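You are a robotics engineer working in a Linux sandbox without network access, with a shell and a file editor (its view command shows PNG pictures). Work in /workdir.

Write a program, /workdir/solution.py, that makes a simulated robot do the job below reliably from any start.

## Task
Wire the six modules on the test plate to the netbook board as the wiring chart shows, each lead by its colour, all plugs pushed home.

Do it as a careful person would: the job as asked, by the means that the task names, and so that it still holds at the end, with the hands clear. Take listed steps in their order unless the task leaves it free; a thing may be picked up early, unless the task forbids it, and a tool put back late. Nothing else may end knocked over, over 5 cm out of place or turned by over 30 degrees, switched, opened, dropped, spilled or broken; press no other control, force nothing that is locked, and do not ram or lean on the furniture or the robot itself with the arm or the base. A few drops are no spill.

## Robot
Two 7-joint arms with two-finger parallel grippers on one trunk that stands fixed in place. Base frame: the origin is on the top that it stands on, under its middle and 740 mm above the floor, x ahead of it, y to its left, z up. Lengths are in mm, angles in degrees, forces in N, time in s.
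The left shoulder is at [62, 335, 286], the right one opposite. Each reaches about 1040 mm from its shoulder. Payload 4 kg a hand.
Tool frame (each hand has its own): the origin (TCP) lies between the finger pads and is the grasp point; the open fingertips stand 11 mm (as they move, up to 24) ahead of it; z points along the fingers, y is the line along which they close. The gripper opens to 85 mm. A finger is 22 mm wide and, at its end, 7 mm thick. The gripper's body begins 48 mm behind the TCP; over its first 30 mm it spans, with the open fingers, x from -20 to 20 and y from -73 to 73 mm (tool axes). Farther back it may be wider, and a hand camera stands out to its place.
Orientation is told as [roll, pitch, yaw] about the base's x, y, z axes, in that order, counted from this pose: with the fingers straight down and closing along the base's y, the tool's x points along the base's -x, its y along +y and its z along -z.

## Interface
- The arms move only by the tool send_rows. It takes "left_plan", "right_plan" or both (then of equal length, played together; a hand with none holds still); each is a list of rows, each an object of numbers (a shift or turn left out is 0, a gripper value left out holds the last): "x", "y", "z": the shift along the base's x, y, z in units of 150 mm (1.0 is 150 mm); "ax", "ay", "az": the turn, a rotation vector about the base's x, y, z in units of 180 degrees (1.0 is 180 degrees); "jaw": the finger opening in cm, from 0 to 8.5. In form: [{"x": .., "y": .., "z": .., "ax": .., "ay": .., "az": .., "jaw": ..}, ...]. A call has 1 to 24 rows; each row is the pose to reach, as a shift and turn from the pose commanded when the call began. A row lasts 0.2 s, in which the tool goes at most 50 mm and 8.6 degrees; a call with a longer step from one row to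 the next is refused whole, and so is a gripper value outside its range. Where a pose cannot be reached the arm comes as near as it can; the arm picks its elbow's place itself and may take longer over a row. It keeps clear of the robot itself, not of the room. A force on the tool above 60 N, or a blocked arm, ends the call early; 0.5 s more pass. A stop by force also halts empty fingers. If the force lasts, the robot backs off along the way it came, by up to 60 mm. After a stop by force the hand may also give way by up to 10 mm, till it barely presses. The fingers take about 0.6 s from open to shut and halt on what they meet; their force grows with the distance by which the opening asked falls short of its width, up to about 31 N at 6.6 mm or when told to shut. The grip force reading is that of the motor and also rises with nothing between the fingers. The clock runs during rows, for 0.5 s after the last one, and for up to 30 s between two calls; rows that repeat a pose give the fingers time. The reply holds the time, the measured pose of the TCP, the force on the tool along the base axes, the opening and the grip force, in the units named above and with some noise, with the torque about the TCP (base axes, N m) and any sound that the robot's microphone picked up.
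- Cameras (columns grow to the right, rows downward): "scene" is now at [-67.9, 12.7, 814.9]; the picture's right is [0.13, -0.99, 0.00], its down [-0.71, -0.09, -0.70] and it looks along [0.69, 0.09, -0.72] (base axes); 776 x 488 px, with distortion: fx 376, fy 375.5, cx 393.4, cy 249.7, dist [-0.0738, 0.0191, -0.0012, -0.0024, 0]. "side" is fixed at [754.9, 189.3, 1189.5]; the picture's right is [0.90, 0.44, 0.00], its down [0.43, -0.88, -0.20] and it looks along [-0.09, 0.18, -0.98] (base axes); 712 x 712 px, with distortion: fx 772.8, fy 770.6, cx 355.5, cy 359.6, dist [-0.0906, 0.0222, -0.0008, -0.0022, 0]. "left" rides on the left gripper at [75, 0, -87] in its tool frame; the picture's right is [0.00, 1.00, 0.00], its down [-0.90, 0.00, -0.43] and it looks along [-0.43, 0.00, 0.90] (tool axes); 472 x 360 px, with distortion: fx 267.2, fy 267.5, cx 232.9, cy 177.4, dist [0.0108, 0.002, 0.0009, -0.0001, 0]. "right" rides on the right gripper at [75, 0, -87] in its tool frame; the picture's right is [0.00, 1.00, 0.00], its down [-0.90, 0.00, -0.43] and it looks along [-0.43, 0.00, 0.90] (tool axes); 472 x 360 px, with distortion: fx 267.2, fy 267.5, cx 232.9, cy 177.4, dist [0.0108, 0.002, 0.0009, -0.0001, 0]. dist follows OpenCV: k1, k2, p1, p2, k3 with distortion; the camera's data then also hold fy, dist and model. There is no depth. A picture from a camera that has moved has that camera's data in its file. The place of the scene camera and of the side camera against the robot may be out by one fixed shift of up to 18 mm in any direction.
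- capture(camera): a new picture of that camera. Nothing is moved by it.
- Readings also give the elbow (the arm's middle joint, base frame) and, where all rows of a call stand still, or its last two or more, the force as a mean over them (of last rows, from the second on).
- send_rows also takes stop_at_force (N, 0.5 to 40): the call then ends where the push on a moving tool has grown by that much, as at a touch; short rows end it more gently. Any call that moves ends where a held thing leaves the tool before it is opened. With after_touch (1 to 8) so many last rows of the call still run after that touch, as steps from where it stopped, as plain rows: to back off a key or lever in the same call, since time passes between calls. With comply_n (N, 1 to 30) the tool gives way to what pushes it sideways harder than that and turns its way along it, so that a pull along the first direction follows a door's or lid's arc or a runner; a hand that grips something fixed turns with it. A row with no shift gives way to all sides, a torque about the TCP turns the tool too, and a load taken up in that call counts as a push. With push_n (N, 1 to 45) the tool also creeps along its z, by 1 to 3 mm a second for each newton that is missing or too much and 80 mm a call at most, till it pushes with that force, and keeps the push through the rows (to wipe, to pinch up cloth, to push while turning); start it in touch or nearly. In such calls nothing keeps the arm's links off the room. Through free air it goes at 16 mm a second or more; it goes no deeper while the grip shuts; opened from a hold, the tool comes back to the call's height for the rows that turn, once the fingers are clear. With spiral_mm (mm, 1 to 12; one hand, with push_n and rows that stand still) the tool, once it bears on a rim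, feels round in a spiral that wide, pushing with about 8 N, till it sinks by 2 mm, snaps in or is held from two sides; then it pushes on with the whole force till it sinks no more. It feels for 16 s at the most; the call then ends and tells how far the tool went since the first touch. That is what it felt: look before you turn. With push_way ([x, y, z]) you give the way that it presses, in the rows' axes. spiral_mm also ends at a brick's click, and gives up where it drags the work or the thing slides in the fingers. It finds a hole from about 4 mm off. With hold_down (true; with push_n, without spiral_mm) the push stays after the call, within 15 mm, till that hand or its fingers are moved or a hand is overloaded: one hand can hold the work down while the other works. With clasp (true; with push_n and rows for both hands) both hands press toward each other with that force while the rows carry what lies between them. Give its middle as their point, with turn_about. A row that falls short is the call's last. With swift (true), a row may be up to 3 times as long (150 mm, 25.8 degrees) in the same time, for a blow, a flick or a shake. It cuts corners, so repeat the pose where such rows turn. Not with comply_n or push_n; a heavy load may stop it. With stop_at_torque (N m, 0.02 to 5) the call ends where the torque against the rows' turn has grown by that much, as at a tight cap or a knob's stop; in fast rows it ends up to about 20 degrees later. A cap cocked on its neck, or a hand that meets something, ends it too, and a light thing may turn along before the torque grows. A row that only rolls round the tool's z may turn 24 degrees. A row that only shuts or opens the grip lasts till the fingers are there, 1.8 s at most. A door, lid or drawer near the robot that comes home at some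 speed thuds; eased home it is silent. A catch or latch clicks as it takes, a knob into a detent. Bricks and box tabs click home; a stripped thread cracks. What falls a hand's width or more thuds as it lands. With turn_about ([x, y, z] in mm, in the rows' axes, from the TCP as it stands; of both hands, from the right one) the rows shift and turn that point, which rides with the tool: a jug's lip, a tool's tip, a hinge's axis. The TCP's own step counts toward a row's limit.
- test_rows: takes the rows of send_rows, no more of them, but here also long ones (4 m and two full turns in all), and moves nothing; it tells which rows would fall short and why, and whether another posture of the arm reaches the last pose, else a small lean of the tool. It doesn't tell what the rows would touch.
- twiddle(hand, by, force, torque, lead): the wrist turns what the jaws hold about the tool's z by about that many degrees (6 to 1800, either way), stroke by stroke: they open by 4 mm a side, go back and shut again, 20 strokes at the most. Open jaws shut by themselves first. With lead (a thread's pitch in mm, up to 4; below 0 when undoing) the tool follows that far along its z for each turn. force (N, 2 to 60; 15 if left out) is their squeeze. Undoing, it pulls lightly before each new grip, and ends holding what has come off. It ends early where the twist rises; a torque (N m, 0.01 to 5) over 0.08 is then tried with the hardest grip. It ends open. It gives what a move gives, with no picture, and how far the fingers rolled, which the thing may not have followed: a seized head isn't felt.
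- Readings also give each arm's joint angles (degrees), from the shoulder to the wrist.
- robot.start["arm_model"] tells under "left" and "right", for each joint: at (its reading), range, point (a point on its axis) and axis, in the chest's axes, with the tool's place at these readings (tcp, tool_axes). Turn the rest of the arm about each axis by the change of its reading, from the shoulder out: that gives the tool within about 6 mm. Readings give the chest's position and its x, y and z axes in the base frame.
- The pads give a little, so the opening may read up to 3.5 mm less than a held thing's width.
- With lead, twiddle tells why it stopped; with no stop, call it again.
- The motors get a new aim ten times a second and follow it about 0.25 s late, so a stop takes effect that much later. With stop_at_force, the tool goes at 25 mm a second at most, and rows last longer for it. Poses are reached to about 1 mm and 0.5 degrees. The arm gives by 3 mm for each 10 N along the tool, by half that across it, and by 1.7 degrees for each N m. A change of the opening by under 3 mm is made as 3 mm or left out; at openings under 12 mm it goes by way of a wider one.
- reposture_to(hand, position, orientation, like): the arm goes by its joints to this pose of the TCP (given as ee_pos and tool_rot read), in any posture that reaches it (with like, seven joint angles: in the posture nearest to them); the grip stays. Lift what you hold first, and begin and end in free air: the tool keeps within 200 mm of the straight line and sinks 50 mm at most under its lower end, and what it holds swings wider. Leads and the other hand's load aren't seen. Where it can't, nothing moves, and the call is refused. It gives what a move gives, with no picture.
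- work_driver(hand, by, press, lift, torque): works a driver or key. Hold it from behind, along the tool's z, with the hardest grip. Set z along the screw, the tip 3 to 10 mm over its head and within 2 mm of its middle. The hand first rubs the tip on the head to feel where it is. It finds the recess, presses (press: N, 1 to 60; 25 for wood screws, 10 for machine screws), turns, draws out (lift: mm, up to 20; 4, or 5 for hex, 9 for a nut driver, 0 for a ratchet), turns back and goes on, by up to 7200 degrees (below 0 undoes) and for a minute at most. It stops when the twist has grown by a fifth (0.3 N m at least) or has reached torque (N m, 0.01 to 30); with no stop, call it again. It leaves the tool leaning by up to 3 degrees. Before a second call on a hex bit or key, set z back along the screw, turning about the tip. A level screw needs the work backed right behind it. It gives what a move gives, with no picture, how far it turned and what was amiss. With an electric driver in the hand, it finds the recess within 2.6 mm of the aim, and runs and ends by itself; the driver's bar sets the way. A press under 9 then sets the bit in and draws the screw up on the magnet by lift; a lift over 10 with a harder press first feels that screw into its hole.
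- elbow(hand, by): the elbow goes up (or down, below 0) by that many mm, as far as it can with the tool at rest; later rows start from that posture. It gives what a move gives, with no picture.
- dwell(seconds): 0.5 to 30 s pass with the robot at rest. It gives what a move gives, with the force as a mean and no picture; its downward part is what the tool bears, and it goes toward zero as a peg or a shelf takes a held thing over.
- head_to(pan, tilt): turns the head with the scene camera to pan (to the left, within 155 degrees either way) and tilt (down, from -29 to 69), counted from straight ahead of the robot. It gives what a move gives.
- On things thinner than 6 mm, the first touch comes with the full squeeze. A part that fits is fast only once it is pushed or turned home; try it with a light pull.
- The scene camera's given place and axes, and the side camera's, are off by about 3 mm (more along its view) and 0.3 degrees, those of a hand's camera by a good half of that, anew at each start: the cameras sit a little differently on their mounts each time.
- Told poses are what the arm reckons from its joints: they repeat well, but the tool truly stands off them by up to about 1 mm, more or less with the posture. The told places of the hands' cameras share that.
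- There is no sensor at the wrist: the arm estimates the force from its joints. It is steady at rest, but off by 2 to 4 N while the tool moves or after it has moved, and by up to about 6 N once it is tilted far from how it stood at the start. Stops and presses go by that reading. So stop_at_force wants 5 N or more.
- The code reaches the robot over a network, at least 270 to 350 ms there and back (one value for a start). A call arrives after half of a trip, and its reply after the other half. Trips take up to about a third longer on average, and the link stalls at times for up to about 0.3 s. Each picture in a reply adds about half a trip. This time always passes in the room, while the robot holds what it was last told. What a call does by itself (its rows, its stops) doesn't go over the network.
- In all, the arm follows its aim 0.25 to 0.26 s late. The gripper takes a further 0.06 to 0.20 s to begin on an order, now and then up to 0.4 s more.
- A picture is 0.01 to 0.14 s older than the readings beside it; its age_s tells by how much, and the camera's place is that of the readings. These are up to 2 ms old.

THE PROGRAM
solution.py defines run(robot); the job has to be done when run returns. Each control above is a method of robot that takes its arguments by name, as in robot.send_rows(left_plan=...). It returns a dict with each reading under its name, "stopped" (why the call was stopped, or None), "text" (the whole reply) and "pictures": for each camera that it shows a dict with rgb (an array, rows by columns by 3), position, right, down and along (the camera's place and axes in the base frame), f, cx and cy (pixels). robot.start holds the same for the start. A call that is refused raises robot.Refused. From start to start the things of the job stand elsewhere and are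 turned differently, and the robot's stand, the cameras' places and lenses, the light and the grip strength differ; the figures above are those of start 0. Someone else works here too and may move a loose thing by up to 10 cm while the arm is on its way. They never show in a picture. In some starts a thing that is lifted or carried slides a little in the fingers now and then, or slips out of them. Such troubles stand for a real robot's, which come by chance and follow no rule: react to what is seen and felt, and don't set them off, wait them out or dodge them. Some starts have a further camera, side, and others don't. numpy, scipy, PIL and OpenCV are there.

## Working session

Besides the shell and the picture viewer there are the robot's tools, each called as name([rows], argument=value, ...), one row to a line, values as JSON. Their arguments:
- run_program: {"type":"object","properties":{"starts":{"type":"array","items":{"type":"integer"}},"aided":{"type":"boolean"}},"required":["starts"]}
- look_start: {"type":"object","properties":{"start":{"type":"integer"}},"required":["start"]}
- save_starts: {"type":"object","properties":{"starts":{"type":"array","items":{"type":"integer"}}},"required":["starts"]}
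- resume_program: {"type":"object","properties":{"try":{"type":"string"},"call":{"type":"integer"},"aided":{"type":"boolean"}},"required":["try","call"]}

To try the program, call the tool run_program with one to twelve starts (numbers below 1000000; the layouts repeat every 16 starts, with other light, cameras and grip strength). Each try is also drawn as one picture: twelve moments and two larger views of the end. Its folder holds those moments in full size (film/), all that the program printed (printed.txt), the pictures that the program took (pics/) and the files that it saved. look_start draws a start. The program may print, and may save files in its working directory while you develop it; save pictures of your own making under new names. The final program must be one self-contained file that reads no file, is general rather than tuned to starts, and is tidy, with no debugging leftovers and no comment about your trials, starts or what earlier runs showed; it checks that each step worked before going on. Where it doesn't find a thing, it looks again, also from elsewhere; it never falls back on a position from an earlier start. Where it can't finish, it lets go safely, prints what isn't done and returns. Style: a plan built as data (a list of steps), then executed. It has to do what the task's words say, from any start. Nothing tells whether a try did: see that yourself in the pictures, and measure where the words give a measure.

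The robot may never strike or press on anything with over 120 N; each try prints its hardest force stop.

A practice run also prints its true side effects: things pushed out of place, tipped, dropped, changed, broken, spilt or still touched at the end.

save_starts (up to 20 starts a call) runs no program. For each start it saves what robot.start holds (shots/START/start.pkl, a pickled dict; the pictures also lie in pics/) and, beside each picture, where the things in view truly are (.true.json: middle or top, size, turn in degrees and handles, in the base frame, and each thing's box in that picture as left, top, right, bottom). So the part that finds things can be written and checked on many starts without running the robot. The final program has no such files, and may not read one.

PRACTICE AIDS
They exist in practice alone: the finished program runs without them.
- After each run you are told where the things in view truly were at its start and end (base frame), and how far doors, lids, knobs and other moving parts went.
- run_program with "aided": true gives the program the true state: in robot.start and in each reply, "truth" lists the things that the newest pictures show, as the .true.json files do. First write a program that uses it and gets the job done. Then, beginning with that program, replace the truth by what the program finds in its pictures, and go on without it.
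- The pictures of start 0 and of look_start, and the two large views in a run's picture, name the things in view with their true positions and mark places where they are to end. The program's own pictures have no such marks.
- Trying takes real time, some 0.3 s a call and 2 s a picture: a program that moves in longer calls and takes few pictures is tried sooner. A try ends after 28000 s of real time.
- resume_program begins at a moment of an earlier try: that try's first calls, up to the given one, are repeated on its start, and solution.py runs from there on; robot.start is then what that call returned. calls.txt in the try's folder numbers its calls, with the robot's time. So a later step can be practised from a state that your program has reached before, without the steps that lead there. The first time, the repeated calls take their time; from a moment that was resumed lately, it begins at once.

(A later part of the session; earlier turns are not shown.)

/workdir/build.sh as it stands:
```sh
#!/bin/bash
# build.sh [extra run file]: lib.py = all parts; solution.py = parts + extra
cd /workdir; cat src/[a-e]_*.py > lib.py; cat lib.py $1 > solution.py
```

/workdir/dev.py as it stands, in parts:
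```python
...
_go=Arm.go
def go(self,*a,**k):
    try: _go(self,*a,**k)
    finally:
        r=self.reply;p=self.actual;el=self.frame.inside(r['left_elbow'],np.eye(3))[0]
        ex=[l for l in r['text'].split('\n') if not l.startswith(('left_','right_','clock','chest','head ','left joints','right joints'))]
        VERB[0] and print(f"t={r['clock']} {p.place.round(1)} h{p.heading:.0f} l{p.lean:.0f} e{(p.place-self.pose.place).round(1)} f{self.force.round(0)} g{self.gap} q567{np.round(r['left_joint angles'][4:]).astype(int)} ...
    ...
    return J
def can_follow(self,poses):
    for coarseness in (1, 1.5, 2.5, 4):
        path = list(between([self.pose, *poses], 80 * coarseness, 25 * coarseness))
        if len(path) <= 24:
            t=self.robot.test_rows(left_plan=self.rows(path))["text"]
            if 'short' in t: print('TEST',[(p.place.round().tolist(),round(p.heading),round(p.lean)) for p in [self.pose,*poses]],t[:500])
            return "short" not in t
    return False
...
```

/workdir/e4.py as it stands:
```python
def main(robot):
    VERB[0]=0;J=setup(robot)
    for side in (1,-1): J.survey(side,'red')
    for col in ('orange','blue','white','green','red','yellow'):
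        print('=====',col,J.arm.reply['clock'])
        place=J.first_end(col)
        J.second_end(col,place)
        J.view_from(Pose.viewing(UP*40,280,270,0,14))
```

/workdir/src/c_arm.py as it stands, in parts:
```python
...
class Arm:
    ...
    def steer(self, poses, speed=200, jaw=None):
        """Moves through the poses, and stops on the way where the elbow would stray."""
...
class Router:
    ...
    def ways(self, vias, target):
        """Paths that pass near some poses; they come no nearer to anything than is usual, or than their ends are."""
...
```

```bash
cd /workdir && cat src/e_job.py
```

```text
# ---------------------------------------------------------------- the work

PUSH_FEEL, PUSH_MOST = 14, 40
SEARCH = ((0, 0), (3, 0), (-3, 0), (6, 0), (0, 2.5), (0, -2.5), (-6, 0))     # where the tip is tried, off the socket's middle


class Job:
    def __init__(self, robot):
        self.robot, self.arm, self.room = robot, Arm(robot), Room()

    def kind(self, colour):
        return SOCKETS[self.room.wiring[colour][0]].kind

    def planner(self, colour):
        return Planner(self.arm, self.room, colour)

    # -- moving

    def move(self, target, choices, jaw=None, speed=200, allowed=lambda pose: True):
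        """Goes to a pose by a clear way; each choice is a list of poses that the way may pass near."""
        arm = self.arm
        router = Router(arm, self.room, arm.jaw if jaw is None else jaw, allowed)
        for vias in choices:
            for path in islice(router.ways(vias, target), 3):
                if arm.can_follow(path):
                    return arm.steer(path, speed, jaw)
        raise Trouble("no clear way")

    def travel(self, target, jaw=None, speed=200):
        """Takes the empty hand to a pose, over the top if it is far."""
        start, target = self.arm.pose, self.arm.unwound(target)
        first, last = (pose.shifted(UP * max(190 - pose.place[2], 0)) for pose in (start, target))
        middle = Pose((first.place + last.place) / 2, (first.heading + last.heading) / 2, -10)
        direct = norm(target.place - start.place) < 140 or min(start.place[2], target.place[2]) > 150
        self.move(target, [[]] * bool(direct) + [[first, last], [first, middle, last]], jaw, speed)

    def recentre(self):
        self.travel(Pose(np.array([-30, 0, 260]), 225, 0))
        self.arm.unwind()

    def handiest(self, options):
        """The first of some lists of poses that is easy for the arm, or else the least hard."""
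        def ease(poses):
            router = Router(self.arm, self.room, 85)
            return min(25, *(router.margins(pose, self.arm.posture(pose)).min() for pose in map(self.arm.unwound, poses)))

        return max(options, key=ease)

    def view_from(self, pose):
        self.travel(pose, jaw=85)
        return self.arm.look()

    # -- finding things

    def find_plate(self):
        arm = self.arm
        scene = View(self.robot.start["pictures"]["scene"], arm.frame, on_hand=False)
        place, heading = find_board(scene, (550, 0), (550, 900))
        arm.use_frame(Frame(place, turn("z", heading)))
        arm.go(arm.pose.shifted(UP * max(320 - arm.pose.place[2], 0)))
        arm.go(arm.unwound(Pose(np.array([-30, 20, 320]), 270, -10)))
        place, heading = find_board(arm.look(), (0, 0), 250)
        arm.use_frame(arm.frame.moved(place, turn("z", heading)))

    def read_chart(self):
        self.arm.go(Pose(np.array([-60, 85, 275]), 270, -58))
        self.room.chart, self.room.wiring = read_chart(self.arm.look())
        self.recentre()

    def calibrate(self):
        middle = UP * SOCKET_TOP
        views = [self.view_from(Pose.viewing(middle + [x, 0, 0], 235, heading, lean, 12))
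                 for x, heading, lean in ((-50, 270, -15), (50, 270, 5), (0, 270, 30), (0, 180, -15), (-30, 90, 0), (0, 180, 15))]
        frame, self.arm.mount = register(views, self.arm.frame)
        self.arm.use_frame(frame)

    def note_leads(self, view, middle, half):
        """Notes where leads lie on the bare bench."""
        grid = level_grid(middle, half, 1, 3)
        rgb, seen = view.sample(grid), view.shows(grid) & self.room.free(grid)
        for colour in COLOURS:
            if self.room.seated & set(self.room.wiring[colour]):
                self.room.lying.pop(colour, None)
                continue
            there = ((colour_share(rgb, colour, 0.3) > 0.6) & seen).astype(np.uint8)
            _, labels, stats, _ = cv2.connectedComponentsWithStats(there)
            there &= (stats[:, cv2.CC_STAT_AREA] > 120)[labels]
            depth = cv2.distanceTransform(there, cv2.DIST_L2, 3)
            ridge = (depth > 0) & (depth >= cv2.dilate(depth, np.ones((3, 3))))
            radius = np.where(depth[ridge] > 4.5, depth[ridge] - 0.7, 1.8)
            balls = np.column_stack([grid[ridge][:, :2], np.minimum(radius, 4), radius])[::2]
            old = self.room.lying.get(colour, np.zeros((0, 4)))
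            unseen = ~(view.shows(old[:, :3]) & (abs(old[:, :2] - middle[:2]) < half).all(1))
            self.room.lying[colour] = np.vstack([old[unseen], balls])

    def survey(self, side, colour):
        """Looks over the bench on one side of the plate; gives the plugs of a colour that lie there."""
        middle = np.array([285 * side, 45, 0])
        view = self.view_from(Pose.viewing(middle, 350, 180, -20 if side > 0 else -10, 15))
        self.note_leads(view, middle, (135, 250))
        return spot_plugs([view], colour, self.kind(colour), middle, (135, 250), [5], self.room.free)

    def look_near(self, place, colour):
        outward = bearing(place) + 180
        pose, = self.handiest([Pose.viewing(place, 290, outward + swing, lean, 10)]
                              for swing in (0, 40, -40, 80, -80) for lean in (-20, 0, -40))
        view = self.view_from(pose)
        self.note_leads(view, place, 130)
        return spot_plugs([view], colour, self.kind(colour), place, 130, [5], self.room.free)

    def close_poses(self, plug, grip):
        return self.handiest([Pose.viewing(plug.middle, 200, grip.pose.heading + swing, lean, -2).shifted(side * way(plug.heading + 90))
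                              for side in (35, -35)] for swing in (0, 25, -25) for lean in (grip.pose.lean, -42, -25))

    def measure(self, plug, colour, grip):
        """A plug's pose from two close views, or None if it is not there."""
        kind = self.kind(colour)
        views = [self.view_from(pose) for pose in self.close_poses(plug, grip)]
        self.note_leads(views[1], plug.middle, 60)
        found = spot_plugs(views, colour, kind, plug.middle, 50, (4, 8, 13, 19, 26), lambda grid: 1)
        if not found:
            return None
        guess = min(found, key=lambda other: norm(other.middle - plug.middle))
        fits = [fit_plug(views, colour, kind, guess._replace(roll=roll)) for roll in ((0, 90) if kind == "flat" else (0,))]
        plug, misfit = min(fits, key=lambda fit: fit[1])
        print("   fit", colour, plug.middle.round(1), np.round(plug[1:], 1), round(misfit, 3))
        rest = (SHAPES[kind].wide if abs(plug.roll) > 45 else SHAPES[kind].thick) / 2
        if abs(plug.middle[2] - rest) < 3.5 and abs(plug.pitch) < 12:
            plug = plug._replace(middle=plug.middle * [1, 1, 0] + UP * rest, pitch=0)
        return plug

    # -- picking a plug up

    def grasp(self, grip):
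        self.travel(grip.pose.shifted(UP * 30), jaw=grip.jaw, speed=120)
        self.arm.go(grip.pose.shifted(UP * 4), speed=70)
        self.arm.settle(grip.pose, grip.middle)
        self.arm.go(jaw=0, rest=4)
        if abs(self.arm.gap - grip.width) > 2:
            raise Trouble("the plug is not in the fingers")

    # -- putting a plug in

    def press(self, grip, leans):
        """Pushes the held plug down, rocking it to some leans where it stalls; gives its depth, or None once it snaps in."""
        arm = self.arm
        idle, square, log = arm.force[2], arm.pose.lean, []
        for lean in leans:
            arm.go(Pose.putting(grip.tip, arm.pose.at(grip.tip), arm.pose.heading, square + lean), speed=40, slack=40)
            touched = None
            while not arm.heard("snap"):
                depth, load = SOCKET_TOP - arm.placed(grip.tip)[2], arm.force[2] - idle
                log.append(f"{depth:.1f}/{load:.0f}")
                touched = depth if touched is None and load > 3 else touched
                if depth > 22 or load > (PUSH_MOST if depth - (touched or depth) > 1 or len(leans) > 1 and lean == leans[-1] else PUSH_FEEL):
                    break
                arm.go(arm.pose.shifted(-UP * 2.5), speed=25, slack=40)
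            if arm.heard("snap"):
                depth = None
                break
            log.append("|")
        print("   push", leans, *log, arm.force.round(), arm.placed(grip.tip)[:2].round(1), depth is None)
        arm.go(arm.actual, speed=40, slack=40)
        return None if arm.heard("snap") else depth

    def feel_in(self, grip, colour, entry):
        """Tries the tip round the socket's middle, and rocks it where it goes deepest, till it snaps in."""
        def attempt(spot, leans):
            aim = mouth(entry.socket) + spot[0] * way(entry.heading) + spot[1] * way(entry.heading + 90)
            arm.settle(arm.unwound(Pose.putting(grip.tip, aim + UP * 7, entry.heading, grip.slant)), grip.tip)
            self.note("hover", colour, grip)
            depth = self.press(grip, leans)
            if depth is not None:
                arm.go(arm.pose.shifted(UP * max(depth + 5, 5)), speed=40)
            return depth

        arm, depths, rocked = self.arm, {}, set()
        for spot in SEARCH:
            depths[spot] = attempt(spot, [0])
            if depths[spot] is None:
                return
            deepest = max(depths, key=depths.get)
            if depths[deepest] > min(depths.values()) + 1.5 and deepest not in rocked:
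                rocked.add(deepest)
                sense = np.sign(deepest[0]) or 1
                if attempt(deepest, [0, 4 * sense, 8 * sense, -4 * sense, -8 * sense, 0]) is None:
                    return
        raise Trouble("the plug does not go in")

    def insert(self, grip, colour, entry):
        arm = self.arm
        self.feel_in(grip, colour, entry)
        self.room.seated.add(entry.socket)
        arm.go(jaw=grip.width + 10, rest=3)
        arm.go(arm.pose.shifted(-70 * arm.pose.axes[:, 2]), speed=70)

    def carry(self, plug, target):
        """Draws a lead up off the bench by the held plug and takes it, hanging, to a pose."""
        def clear_below(pose):
            away = min(norm((pose.place - end)[:2]) for end in (start, target.place))
            return pose.place[2] > min(away * 1.4, height - 45) - 30

        start, height = self.arm.pose.place, 330 if self.room.seated else 290
        lifted = Pose(np.append((start - 110 * way(plug.heading))[:2], height), self.arm.pose.heading, -20)
        over = target._replace(place=np.append(target.place[:2] * 0.85, height - 20))
        middle = Pose((lifted.place + over.place) / 2, (lifted.heading + over.heading) / 2, 0)
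        self.move(target, [[lifted, over], [lifted, middle, over]], speed=150, allowed=clear_below)

    def first_end(self, colour):
        arm = self.arm
        self.recentre()
        side = np.sign(self.room.lying[colour][:, 0].mean())
        plugs = self.survey(side, colour)
        plan = self.planner(colour)
        cost, (plug, grip) = best((cost, (plug, grip)) for plug in plugs for cost, grip in [plan.first(plug)])
        plug = self.measure(plug, colour, grip)
        plan = self.planner(colour)
        cost, grip = plan.first(plug)
        cost2, lay = plan.lay(grip)
        print("   grip", round(cost, 1), "skew", round(wrap(grip.pose.heading - plug.heading - 180)), "slant", grip.slant, "lay", round(cost2, 1), lay)
        self.grasp(grip)
        self.note("picked", colour, grip)
        arm.go(arm.pose.shifted(UP * 50 - way(plug.heading) * 15), speed=100)
        path = plan.lay_path(grip, lay)
        self.carry(plug, path[0])
        arm.go(path[0], speed=80, rest=5)
        arm.go(*path[1:], speed=80)
        self.insert(grip, colour, lay.entry)
        place = mouth(lay.entry.socket) * [1, 1, 0] + way(lay.trail) * TRAIL_LENGTH
        self.room.trail = trailing(lay.entry.socket, place)
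        return place

    def second_end(self, colour, place):
        arm = self.arm
        first, socket = sorted(self.room.wiring[colour], key=lambda name: name not in self.room.seated)
        plugs = self.look_near(place, colour)
        plug = min(plugs, key=lambda plug: norm(plug.middle - place))
        self.room.trail = trailing(first, plug.middle)
        print("   laid r", norm((plug.middle - mouth(first))[:2]).round(), "off", (plug.middle - place).round())
        plan = self.planner(colour)
        cost, (grip, entry) = plan.second(plug, first, socket)
        plug = self.measure(plug, colour, grip)
        cost, (grip, entry) = plan.second(plug, first, socket)
        print("   grip", round(cost, 1), "skew", round(wrap(grip.pose.heading - plug.heading - 180)), "slant", grip.slant, entry)
        self.grasp(grip)
        self.note("picked", colour, grip)
        self.room.trail = np.zeros((0, 3))
        foot, across = mouth(first) * [1, 1, 0], mouth(socket) - mouth(first)
        out = (plug.middle - foot) * [1, 1, 0] / norm((plug.middle - foot)[:2])
        arm.go(arm.pose.shifted(UP * 50 - out * 25), speed=80)

        def tip_at(share):
            return foot + share * across + UP * (20 + np.sqrt(max(120 ** 2 - norm(share * across) ** 2, 35 ** 2)))

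        over = plan.upright(grip, tip_at(1), entry.heading)
        vias = [Pose.putting(grip.middle, foot + 80 * out + UP * 140, arm.pose.heading, -20),
                Pose.putting(grip.middle, foot + 0.25 * across + UP * 150, over.heading, -5),
                plan.upright(grip, tip_at(0.6), entry.heading)]
        most = max(175, *(cable_needed(first, grip, pose) + 4 for pose in (arm.pose, over)))
        self.move(over, [vias], speed=130, allowed=lambda pose: cable_needed(first, grip, pose) < most)
        self.note("over", colour, grip)
        arm.go(plan.upright(grip, mouth(socket) + UP * 15, entry.heading), speed=80)
        self.insert(grip, colour, entry)
```

```bash
cd /workdir && cat src/b_see.py
```

```text
# ---------------------------------------------------------------- seeing

class View:
    """A white-balanced picture with its camera's pose in a given frame."""

    def __init__(self, picture, frame, mount=np.zeros(6), on_hand=True):
        self.picture, self.on_hand = picture, on_hand
        rgb = picture["rgb"].astype(np.float32) + 2
        burnt = np.clip((rgb - 247) / 7, 0, 1)
        lit = rgb[burnt.max(-1) == 0][::5]
        lit = lit[lit.sum(1) >= np.median(lit.sum(1))]
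        rgb /= np.median(lit / lit.mean(1, keepdims=True), 0)
        rgb += burnt * (rgb.max(-1, keepdims=True) - rgb)
        rgb[..., 0] += 0.3 * burnt[..., 0] * (rgb[..., 0] - rgb[..., 2])       # burnt-out orange would pass for yellow
        self.rgb = rgb
        self.focal = np.array([picture["f"], picture.get("fy", picture["f"])])
        self.centre = np.array([picture["cx"], picture["cy"]])
        self.dist = np.array(picture.get("dist", np.zeros(5)), float)
        self.settle(frame, mount)

    def settle(self, frame, mount):
        """Sets the camera's pose; mount is its shift and turn against the told pose."""
        told = np.array([self.picture[key] for key in ("right", "down", "along")], float).T
        told = Rotation.from_matrix(told).as_matrix()
        self.place, self.axes = frame.inside(
            self.picture["position"] + told @ mount[:3],
            told @ Rotation.from_rotvec(mount[3:], degrees=True).as_matrix())

    def rays(self, points):
        local = (np.asarray(points, float) - self.place) @ self.axes
        return local[..., :2] / np.maximum(local[..., 2:], 1)

    def project(self, points):
        x, y = np.moveaxis(np.clip(self.rays(points), -1.5, 1.5), -1, 0)
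        k1, k2, p1, p2, k3 = self.dist
        r2 = x * x + y * y
        radial = 1 + r2 * (k1 + r2 * (k2 + r2 * k3))
        bent = [x * radial + 2 * p1 * x * y + p2 * (r2 + 2 * x * x),
                y * radial + 2 * p2 * x * y + p1 * (r2 + 2 * y * y)]
        return np.stack(bent, -1) * self.focal + self.centre

    def shows(self, points):
        """Which points lie in the picture and clear of the open fingers."""
        pixels, rays = self.project(points), self.rays(points)
        shown = ((pixels > 2) & (pixels < np.array(self.rgb.shape[1::-1]) - 3)).all(-1)
        if self.on_hand:
            shown &= (rays[..., 1] < 0.12) | ((abs(rays[..., 0]) < 0.3) & (rays[..., 1] < 0.6))
        return shown

    def sample(self, points):
        pixels = self.project(points).astype(np.float32)
        return cv2.remap(self.rgb, pixels[..., 0], pixels[..., 1], cv2.INTER_LINEAR,
                         borderMode=cv2.BORDER_REPLICATE)


def level_grid(middle, half, step, height):
    """Points of a level patch; rows run along y and columns along x."""
    xs, ys = (m + np.arange(-round(h / step), round(h / step) + 1) * step
              for m, h in zip(middle, np.broadcast_to(half, 2)))
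    x, y = np.meshgrid(xs, ys)
    return np.stack([x, y, np.full(x.shape, float(height))], -1)


def hue_share(rgb, colour):
    """How far each pixel is of a lead's hue, from 0 to 1."""
    hue, saturation, _ = np.moveaxis(cv2.cvtColor(np.maximum(rgb, 1), cv2.COLOR_RGB2HSV), -1, 0)
    tolerance, full = (22, 0.45) if colour in ("green", "blue") else (12, 0.6)
    near = np.clip((tolerance - abs(wrap(hue - HUES[colour]))) / 4 + 0.5, 0, 1)
    return (near * np.clip((saturation - 0.08) / (full - 0.08), 0, 1)).astype(np.float32)


def greyness(rgb):
    return np.clip((rgb.min(-1) / np.maximum(rgb.max(-1), 1) - 0.8) / 0.1, 0, 1)


def colour_share(rgb, colour, faintest=0.14):
    """How much of each pixel of a patch at 1 mm a pixel is a lead; white is what outshines the grey round it."""
    light = cv2.GaussianBlur(rgb.mean(-1), (0, 0), 0.7)
    ground = np.maximum(cv2.medianBlur(np.clip(light, 0, 255).astype(np.uint8), 49), 20)
    if colour == "white":
        strength, least = np.maximum(light / ground - 1.02, 0) * greyness(rgb), faintest
    else:
        strength, least = np.ptp(rgb, axis=-1) / ground * np.minimum(3 * hue_share(rgb, colour), 1), 0.35
    strongest = cv2.dilate(cv2.blur(strength, (3, 3)), np.ones((17, 17)))
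    return np.minimum(strength / np.maximum(0.85 * strongest, least), 1).astype(np.float32)


def find_board(view, middle, half):
    """The green board's middle and the plate's heading in the view's frame, or None."""
    def outline(heading):
        x, y, _ = np.moveaxis(abs(level_grid((0, 0), 136, 4, 0) @ turn("z", heading)), -1, 0)
        inner = (x < 48) & (y < 83)
        border = (x < 75) & (y < 110) & ~inner
        return (inner / inner.sum() - border / border.sum()).astype(np.float32)

    grid = level_grid(middle, half, 4, 14)
    rgb, shown = view.sample(grid), view.shows(grid)
    green = hue_share(rgb, "green") * shown * (rgb.mean(-1) < 0.75 * np.median(rgb.mean(-1)[shown]))
    scores = ((cv2.filter2D(green.astype(np.float32), -1, outline(heading)), heading) for heading in range(0, 180, 3))
    score, heading = max(scores, key=lambda pair: pair[0].max())
    if score.max() < 0.2:
        return None
    place = grid.reshape(-1, 3)[score.argmax()] * [1, 1, 0]
    copper = [hue_share(view.sample(level_grid(place + 30 * way(heading + side), 12, 2, 20)), "orange").mean()
              for side in (90, -90)]
    return place, heading + (180 if copper[1] > copper[0] else 0)


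def find_rim(view, name, place, slack):
    """Where the bright rim of a socket's mouth is on the level of place, or None."""
    step, kind = 0.25, SOCKETS[name].kind
    x, y, _ = np.moveaxis(level_grid((0, 0), 9, step, 0), -1, 0)
    if kind == "flat":
        off = np.maximum(abs(x) - 6.9, abs(y) - 3.1)
    else:
        off = np.hypot(x, y) - (3.6 if kind == "barrel" else 2.6)
    grid = level_grid(place, 9 + slack, step, place[2])
    if not view.shows(grid[::8, ::8]).all():
        return None
    match = cv2.matchTemplate(view.sample(grid).mean(-1), np.exp(-off ** 2 / 0.7).astype(np.float32),
                              cv2.TM_CCOEFF_NORMED)
    _, best, _, (col, row) = cv2.minMaxLoc(match)
    if best < 0.55 or min(col, row) == 0 or max(col, row) == len(match) - 1:
        return None
    peak = [index + 0.5 * (a - c) / (a - 2 * b + c) - len(match) // 2
            for index, (a, b, c) in ((col, match[row, col - 1:col + 2]), (row, match[row - 1:row + 2, col]))]
    return place + np.append(peak, 0) * step


def register(views, frame):
    """Fits the plate's frame and the hand camera's mount to the sockets seen in the views."""
    def unpack(x):
        return frame.moved(x[:3], Rotation.from_rotvec(x[3:6], degrees=True).as_matrix()), x[6:]

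    def misfit(x):
        for view in views:
            view.settle(*unpack(x))
        errors = [view.project(mouth(name)) - pixel for view, name, pixel in seen]
        return np.concatenate(errors + [x[3:5] * 3, x[6:9] * 0.1, x[9:]])

    x = np.zeros(12)
    for slack in (9, 4, 2):
        seen = [(view, name, view.project(rim)) for view in views for name in SOCKETS
                for rim in [find_rim(view, name, mouth(name), slack)] if rim is not None]
        if len(seen) < 4 * len(views):
            raise Trouble("the sockets are not seen")
        x = least_squares(misfit, x, loss="cauchy", f_scale=slack / 4).x
        error = np.median(abs(misfit(x)[:2 * len(seen)]))
    if error > 0.6:
        raise Trouble("the sockets do not fit the plate")
    return unpack(x)


def chart_points(chart, across, up):
    """Points on the chart, which is given by the middle of its lower edge and its heading."""
    x, y, heading = chart
    slope = way(heading + 90) * np.cos(np.radians(CHART_LEAN)) + UP * np.sin(np.radians(CHART_LEAN))
    return np.array([x, y, 0]) + np.multiply.outer(across, way(heading)) + np.multiply.outer(up, slope)


def read_chart(view):
    """Where the chart stands and the wiring that it shows: {colour: (module, board socket)}."""
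    drawn = np.array([socket[:2] for socket in SOCKETS.values()]) * CHART_SCALE + [0, CHART_MIDDLE]

    def around(radius):
        ring = np.array([way(angle)[:2] for angle in range(0, 360, 10)])
        return drawn[:, None] + radius * ring / abs(ring).max(1, keepdims=True)

    def darkness(chart, blur):
        inner, outer = (chart_points(chart, *np.moveaxis(around(r), -1, 0)) for r in (10, 17 + 4 * blur))
        inner, outer = (view.project(points).astype(np.float32) for points in (inner, outer))
        inner, outer = (cv2.remap(light[blur], p[..., 0], p[..., 1], cv2.INTER_LINEAR,
                                  borderMode=cv2.BORDER_REPLICATE).mean(1) for p in (inner, outer))
        return (outer - inner) / (outer + inner)

    light = {blur: cv2.GaussianBlur(view.rgb.max(-1), (0, 0), blur) for blur in (1, 4)}
    guesses = product(range(-180, 181, 12), range(150, 381, 12), range(-24, 25, 8))
    chart = np.array(max(guesses, key=lambda guess: darkness(guess, 4).mean()), float)
    for blur, step in ((4, 5), (4, 3), (1, 2), (1, 1), (1, 0.5)):
        guesses = chart + np.array(list(product(range(-2, 3), repeat=3))) * [step, step, step / 2]
        chart = max(guesses, key=lambda guess: darkness(guess, blur).mean())
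    if np.sort(darkness(chart, 1))[1] < 0.25:
        raise Trouble("the chart is not seen")

    rings = np.stack([view.sample(chart_points(chart, *np.moveaxis(around(r), -1, 0))) for r in (17, 20)])
    paper = np.median(rings.max(-1), axis=(0, 2))[:, None]
    shares = {colour: np.min([hue_share(ring, colour) for ring in rings], 0) for colour in HUES}
    shares["green"] *= (rings.max(-1) < 0.9 * paper).all(0)
    shares["white"] = np.min(np.clip(rings.min(-1) / paper - 0.9, 0, 0.2) * 5 * greyness(rings), 0)
    score = {(name, colour): np.sort(share[index])[-2:].mean()
             for colour, share in shares.items() for index, name in enumerate(SOCKETS)}
    modules, board = (max(permutations(group), key=lambda order: sum(map(score.get, zip(order, COLOURS))))
                      for group in (MODULES, BOARD))
    if any(SOCKETS[a].kind != SOCKETS[b].kind for a, b in zip(modules, board)):
        raise Trouble("the chart is not legible")
    return chart, dict(zip(COLOURS, zip(modules, board)))


def disc(diameter):
    return cv2.getStructuringElement(cv2.MORPH_ELLIPSE, (diameter, diameter))


def spot_plugs(views, colour, kind, middle, half, heights, allowed):
    """The plugs of a colour that the views agree on, roughly, the clearest first."""
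    def mean_share(place, heading, along, across):
        points = place + np.array([(x, y, 0) for x in along for y in across]) @ turn("z", heading).T
        cells = (points - grid[0, 0]).astype(np.float32)[None]
        return cv2.remap(share, cells[..., 0], cells[..., 1], cv2.INTER_LINEAR).mean()

    found = []
    for height in heights:
        grid = level_grid(middle, half, 1, height)
        shown = np.array([view.shows(grid) for view in views])
        shares = np.array([colour_share(view.sample(grid), colour) for view in views])
        share = (np.where(shown, shares, 1).min(0) * shown.any(0) * allowed(grid)).astype(np.float32)
        thick = cv2.morphologyEx((share > 0.5).astype(np.uint8), cv2.MORPH_CLOSE, disc(3 if colour == "white" else 5))
        count, labels, stats, _ = cv2.connectedComponentsWithStats(cv2.morphologyEx(thick, cv2.MORPH_OPEN, disc(9)))
        for label in range(1, count):
            if not 110 < stats[label, cv2.CC_STAT_AREA] < 900:
                continue
            points = grid[labels == label]
            place = points.mean(0)
            spread, axes = np.linalg.eigh(np.cov(points[:, :2].T))
            width, length = np.sqrt(12 * spread)
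            cable = {heading: max(mean_share(place, heading, range(-28, -15), [y]) for y in range(-4, 5))
                     - mean_share(place, heading, range(24, 31), range(-2, 3))
                     for heading in (bearing(axes[:, 1]), bearing(-axes[:, 1]))}
            heading = max(cable, key=cable.get)
            on_edge = kind == "flat" and width < 13.5
            wanted = SHAPES[kind].thick if on_edge else SHAPES[kind].wide
            score = cable[heading] - abs(length - BODY - 2) / 20 - abs(width - wanted - 1) / 10
            if score > 0.1:
                found.append((score, Plug(place, heading, 0, 90 * on_edge)))
    plugs = []
    for _, plug in sorted(found, key=lambda pair: -pair[0]):
        if all(norm((plug.middle - other.middle)[:2]) > 20 for other in plugs):
            plugs.append(plug)
    return plugs


def plug_parts(kind, roll):
    """The corners of a plug's body, upper face, strain relief and tip, in the plug's own axes."""
    wide, thick, tip, bevel = SHAPES[kind]
    section = [(a * (wide / 2 - bevel * k), b * (thick / 2 - bevel * (1 - k)))
               for a, b, k in product((-1, 1), (-1, 1), (0, 1))]
    body = np.array([(end * BODY / 2, y, z) for end in (-1, 1) for y, z in section])
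    face = body[np.argsort(body @ turn("x", 90 * round(roll / 90))[2])[-4:]]
    rim = np.array([way(angle)[:2] for angle in range(0, 360, 45)])
    relief = [(x, *(radius * point)) for x, radius in ((-BODY / 2, 3.2), (-BODY / 2 - RELIEF, 2.2)) for point in rim]
    metal = rim * (2.3 if kind == "barrel" else 1.6)
    if kind == "flat":
        metal = list(product((-6, 6), (-2.2, 2.2)))
    return body, face, np.array(relief), np.array([(BODY / 2 + x, *point) for x in (0, tip) for point in metal])


def outside_of(corners, pixels):
    """How far pixels lie outside the convex outline of some corners; negative inside."""
    hull = corners[cv2.convexHull(corners.astype(np.float32), returnPoints=False)[:, 0]]
    normals = (np.roll(hull, -1, 0) - hull) @ np.array([[0, -1], [1, 0]])
    normals /= np.maximum(norm(normals), 1e-6)[:, None]
    return (pixels @ normals.T - (hull * normals).sum(1)).max(1)


def fit_plug(views, colour, kind, guess, firmness=(0, 0.02, 0.02)):
    """Fits a shaded model of a plug to the views; firmness holds its height, pitch and roll to the guess.

    Returns the plug and the share of the pictures' contrast that the model leaves unexplained."""
    parts = plug_parts(kind, guess.roll)

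    def distances(view, x, pixels):
        plug = Plug(x[:3], *x[3:])
        corners = view.project(plug.middle + np.vstack(parts) @ plug.axes.T)
        return [outside_of(part, pixels) for part in np.split(corners, np.cumsum([len(p) for p in parts[:-1]]))]

    def evidence(view, x, band):
        reach = int(30 * view.focal[0] / norm(view.place - x[:3]))
        cols, rows = (np.arange(max(int(m) - reach, 0), min(int(m) + reach, size))
                      for m, size in zip(view.project(x[:3]), view.rgb.shape[1::-1]))
        if min(len(cols), len(rows)) < reach:
            raise Trouble("the plug is at the edge of the picture")
        rgb = view.rgb[np.ix_(rows, cols)]
        pixels = np.stack(np.meshgrid(cols, rows), -1).reshape(-1, 2)
        light = rgb.mean(-1, keepdims=True)
        strange = light[..., 0] < 0.35 * np.median(light)
        if colour != "white":
            strange &= hue_share(rgb, colour) < 0.5
        for other in set(HUES) - {colour}:
            strange |= cv2.dilate(hue_share(rgb, other), np.ones((3, 3))) > 0.4
        usable = (distances(view, x, pixels)[0] < band) & ~strange.ravel()
        if usable.sum() < 100:
            raise Trouble("the plug is hidden")
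        values = (rgb - 0.7 * light * (colour != "white")).reshape(-1, 3)[usable]
        return pixels[usable], values / values.std(0).max()

    def misfit(x):
        errors = []
        for view, (pixels, values) in zip(views, shown):
            offs = distances(view, x, pixels)
            body, face, relief, tip = (0.5 - 0.5 * np.tanh(off / soft) for off in offs)
            layers = [np.exp(-np.maximum(offs[0], 0) / 4), relief, tip, np.ones(len(pixels))]
            layers = np.array([body, face] + [layer * (1 - body) for layer in layers]).T
            shades = np.linalg.solve(layers.T @ layers + 1e-3 * np.eye(6), layers.T @ values)
            errors.append((layers @ shades - values).ravel())
        return np.concatenate(errors + [(x - start)[[2, 4, 5]] * firmness * 10])

    x = start = np.array([*guess.middle, guess.heading, guess.pitch, guess.roll], float)
    for band, soft in ((8, 2.5), (6, 1.5), (5, 1.2)):
        shown = [evidence(view, x, band) for view in views]
        for _ in range(6):
            errors = misfit(x)
            slopes = np.array([misfit(x + 0.2 * unit) - errors for unit in np.eye(6)]).T / 0.2
            weights = 1 / (1 + (errors / 0.6) ** 2)
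            weights[-3:] = 1
            normal = slopes.T @ (slopes * weights[:, None]) + 0.02 * np.eye(6)
            x = x - np.clip(1.3 * np.linalg.solve(normal, slopes.T @ (errors * weights)), -3, 3)
    return Plug(x[:3], *x[3:]), (misfit(x)[:-3] ** 2).sum() / sum(v.var(0).sum() * len(v) for _, v in shown)
```

```bash
cd /workdir && python3 - <<'E'
import re
s=open('src/c_arm.py').read()
a=s.index('    def can_follow');b=s.index('    def go(self')
open('src/c_arm.py','w').write(s[:a]+s[b:])
s=open('src/e_job.py').read()
s=s.replace('''            for path in islice(router.ways(vias, target), 3):
                if arm.can_follow(path):
                    return arm.steer(path, speed, jaw)
''','''            for path in router.ways(vias, target):
                return arm.steer(path, speed, jaw)
''')
open('src/e_job.py','w').write(s)
s=open('dev.py').read()
a=s.index('def can_follow');b=s.index('MODEL=')
open('dev.py','w').write(s[:a]+s[b:])
E
cat dev.py e4.py > /tmp/run.py; ./build.sh /tmp/run.py; python3 -c "import solution"; grep -n can_follow -r src *.py | head
```

```text
(no output)
```

run_program(starts=[1,2,5,6], aided=true)

```text
start 1: the program ran to its end; ended at 452 s after 277 calls; force stops 0; side effects: blue test lead b is still touched; picture: runs/025_start1/film.png
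truly, at the start (base frame, mm): white lead middle [830.0, 602.0, 2.0]; white plug middle [899.0, 490.0, 5.0], turned 32.0 degrees; white plug middle [760.0, 714.0, 5.0], turned 32.0 degrees; green lead middle [368.0, 246.0, 2.0]; green plug middle [470.0, 159.0, 6.0], turned 50.0 degrees; green plug middle [265.0, 332.0, 6.0], turned 50.0 degrees; blue lead middle [774.0, 559.0, 2.0]; blue plug middle [868.0, 467.0, 5.0], turned 46.0 degrees; blue plug middle [680.0, 650.0, 5.0], turned 46.0 degrees; yellow lead middle [489.0, 249.0, 2.0]; yellow plug middle [578.0, 152.0, 6.0], turned 43.0 degrees; yellow plug middle [399.0, 346.0, 6.0], turned 43.0 degrees; orange lead middle [406.0, 256.0, 2.0]; orange plug middle [505.0, 169.0, 5.0], turned 49.0 degrees; orange plug middle [306.0, 342.0, 5.0], turned 49.0 degrees; red lead middle [730.0, 660.0, 2.0]
truly, at the end (base frame, mm): white lead middle [830.0, 602.0, 2.0]; white plug middle [899.0, 490.0, 5.0], turned 32.0 degrees; white plug middle [760.0, 714.0, 5.0], turned 32.0 degrees; green lead middle [368.0, 246.0, 2.0]; green plug middle [470.0, 159.0, 6.0], turned 50.0 degrees; green plug middle [265.0, 332.0, 6.0], turned 50.0 degrees; blue lead middle [616.0, 312.0, 68.0]; blue plug middle [602.0, 371.0, 38.0], turned -135.0 degrees; blue plug middle [600.0, 278.0, 52.0], turned 45.0 degrees; yellow lead middle [489.0, 249.0, 2.0]; yellow plug middle [578.0, 152.0, 6.0], turned 43.0 degrees; yellow plug middle [399.0, 346.0, 6.0], turned 43.0 degrees; orange lead middle [713.0, 410.0, 66.0]; orange plug middle [688.0, 376.0, 38.0], turned -135.0 degrees; orange plug middle [695.0, 465.0, 38.0], turned 45.0 degrees; red lead middle [730.0, 660.0, 2.0]
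Trouble('the plug does not go in') feel_in < insert < second_end < main < run

start 2: the program ran to its end; ended at 968 s after 536 calls; force stops 0; side effects: none; picture: runs/025_start2/film.png
truly, at the start (base frame, mm): white lead middle [817.0, 571.0, 2.0]; white plug middle [917.0, 486.0, 5.0], turned 50.0 degrees; white plug middle [716.0, 656.0, 5.0], turned 50.0 degrees; green lead middle [330.0, 245.0, 2.0]; green plug middle [423.0, 148.0, 6.0], turned 44.0 degrees; green plug middle [237.0, 341.0, 6.0], turned 43.0 degrees; blue lead middle [732.0, 568.0, 2.0]; blue plug middle [843.0, 497.0, 5.0], turned 58.0 degrees; blue plug middle [621.0, 638.0, 5.0], turned 58.0 degrees; yellow lead middle [395.0, 295.0, 2.0]; yellow plug middle [505.0, 222.0, 6.0], turned 57.0 degrees; yellow plug middle [284.0, 367.0, 6.0], turned 57.0 degrees; orange lead middle [406.0, 225.0, 2.0]; orange plug middle [514.0, 151.0, 5.0], turned 57.0 degrees; orange plug middle [303.0, 307.0, 5.0], turned 48.0 degrees; red lead middle [840.0, 633.0, 2.0]
truly, at the end (base frame, mm): white lead middle [584.0, 393.0, 73.0]; white plug middle [504.0, 374.0, 38.0], turned 45.0 degrees; white plug middle [648.0, 416.0, 38.0], turned 45.0 degrees; green lead middle [617.0, 326.0, 58.0]; green plug middle [643.0, 331.0, 37.0], turned 3.0 degrees; green plug middle [554.0, 323.0, 35.0], turned 15.0 degrees; blue lead middle [608.0, 302.0, 57.0]; blue plug middle [601.0, 370.0, 39.0], turned -135.0 degrees; blue plug middle [604.0, 272.0, 38.0], turned 45.0 degrees; yellow lead middle [618.0, 446.0, 74.0]; yellow plug middle [561.0, 412.0, 38.0], turned -165.0 degrees; yellow plug middle [644.0, 516.0, 37.0], turned 75.0 degrees; orange lead middle [711.0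, 410.0, 60.0]; orange plug middle [689.0, 375.0, 38.0], turned -135.0 degrees; orange plug middle [695.0, 465.0, 38.0], turned 45.0 degrees; red lead middle [680.0, 442.0, 77.0]
END

start 5: the program ran to its end; ended at 546 s after 374 calls; force stops 0; side effects: orange test lead a is still touched; picture: runs/025_start5/film.png
truly, at the start (base frame, mm): white lead middle [836.0, 573.0, 2.0]; white plug middle [929.0, 479.0, 5.0], turned 45.0 degrees; white plug middle [743.0, 666.0, 5.0], turned 45.0 degrees; green lead middle [340.0, 259.0, 2.0]; green plug middle [447.0, 178.0, 6.0], turned 53.0 degrees; green plug middle [233.0, 339.0, 6.0], turned 53.0 degrees; blue lead middle [748.0, 598.0, 2.0]; blue plug middle [826.0, 492.0, 5.0], turned 37.0 degrees; blue plug middle [669.0, 703.0, 5.0], turned 37.0 degrees; yellow lead middle [468.0, 255.0, 2.0]; yellow plug middle [562.0, 162.0, 6.0], turned 45.0 degrees; yellow plug middle [374.0, 347.0, 6.0], turned 45.0 degrees; orange lead middle [431.0, 217.0, 2.0]; orange plug middle [529.0, 129.0, 5.0], turned 48.0 degrees; orange plug middle [333.0, 305.0, 5.0], turned 48.0 degrees; red lead middle [785.0, 656.0, 2.0]
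truly, at the end (base frame, mm): white lead middle [836.0, 573.0, 2.0]; white plug middle [929.0, 479.0, 5.0], turned 45.0 degrees; white plug middle [743.0, 666.0, 5.0], turned 45.0 degrees; green lead middle [340.0, 259.0, 2.0]; green plug middle [447.0, 178.0, 6.0], turned 53.0 degrees; green plug middle [233.0, 339.0, 6.0], turned 53.0 degrees; blue lead middle [748.0, 598.0, 2.0]; blue plug middle [826.0, 492.0, 5.0], turned 37.0 degrees; blue plug middle [669.0, 703.0, 5.0], turned 37.0 degrees; yellow lead middle [468.0, 255.0, 2.0]; yellow plug middle [562.0, 162.0, 6.0], turned 45.0 degrees; yellow plug middle [374.0, 347.0, 6.0], turned 45.0 degrees; orange lead middle [714.0, 408.0, 76.0]; orange plug middle [681.0, 384.0, 64.0], turned -136.0 degrees; orange plug middle [695.0, 465.0, 38.0], turned 44.0 degrees; red lead middle [785.0, 656.0, 2.0]
Trouble('the plug does not go in') feel_in < insert < second_end < main < run

start 6: the program ran to its end; ended at 471 s after 248 calls; force stops 0; side effects: none; picture: runs/025_start6/film.png
truly, at the start (base frame, mm): white lead middle [797.0, 629.0, 2.0]; white plug middle [879.0, 526.0, 5.0], turned 39.0 degrees; white plug middle [714.0, 731.0, 5.0], turned 39.0 degrees; green lead middle [396.0, 159.0, 2.0]; green plug middle [485.0, 58.0, 6.0], turned 42.0 degrees; green plug middle [307.0, 259.0, 6.0], turned 42.0 degrees; blue lead middle [706.0, 618.0, 2.0]; blue plug middle [815.0, 544.0, 5.0], turned 56.0 degrees; blue plug middle [597.0, 691.0, 5.0], turned 56.0 degrees; yellow lead middle [495.0, 232.0, 2.0]; yellow plug middle [596.0, 148.0, 6.0], turned 50.0 degrees; yellow plug middle [394.0, 316.0, 6.0], turned 50.0 degrees; orange lead middle [458.0, 197.0, 2.0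]; orange plug middle [550.0, 103.0, 5.0], turned 45.0 degrees; orange plug middle [366.0, 290.0, 5.0], turned 44.0 degrees; red lead middle [841.0, 649.0, 2.0]
truly, at the end (base frame, mm): white lead middle [688.0, 346.0, 34.0]; white plug middle [648.0, 416.0, 38.0], turned -135.0 degrees; white plug middle [708.0, 230.0, 5.0], turned 177.0 degrees; green lead middle [396.0, 159.0, 2.0]; green plug middle [485.0, 58.0, 6.0], turned 42.0 degrees; green plug middle [307.0, 259.0, 6.0], turned 42.0 degrees; blue lead middle [616.0, 309.0, 59.0]; blue plug middle [602.0, 371.0, 38.0], turned -136.0 degrees; blue plug middle [605.0, 272.0, 38.0], turned 44.0 degrees; yellow lead middle [495.0, 232.0, 2.0]; yellow plug middle [596.0, 148.0, 6.0], turned 50.0 degrees; yellow plug middle [394.0, 316.0, 6.0], turned 50.0 degrees; orange lead middle [713.0, 410.0, 66.0]; orange plug middle [688.0, 376.0, 38.0], turned -136.0 degrees; orange plug middle [695.0, 465.0, 38.0], turned 45.0 degrees; red lead middle [846.0, 653.0, 2.0]
AttributeError("'NoneType' object has no attribute 'roll'") grip_for < grip < second < second_end < main
```

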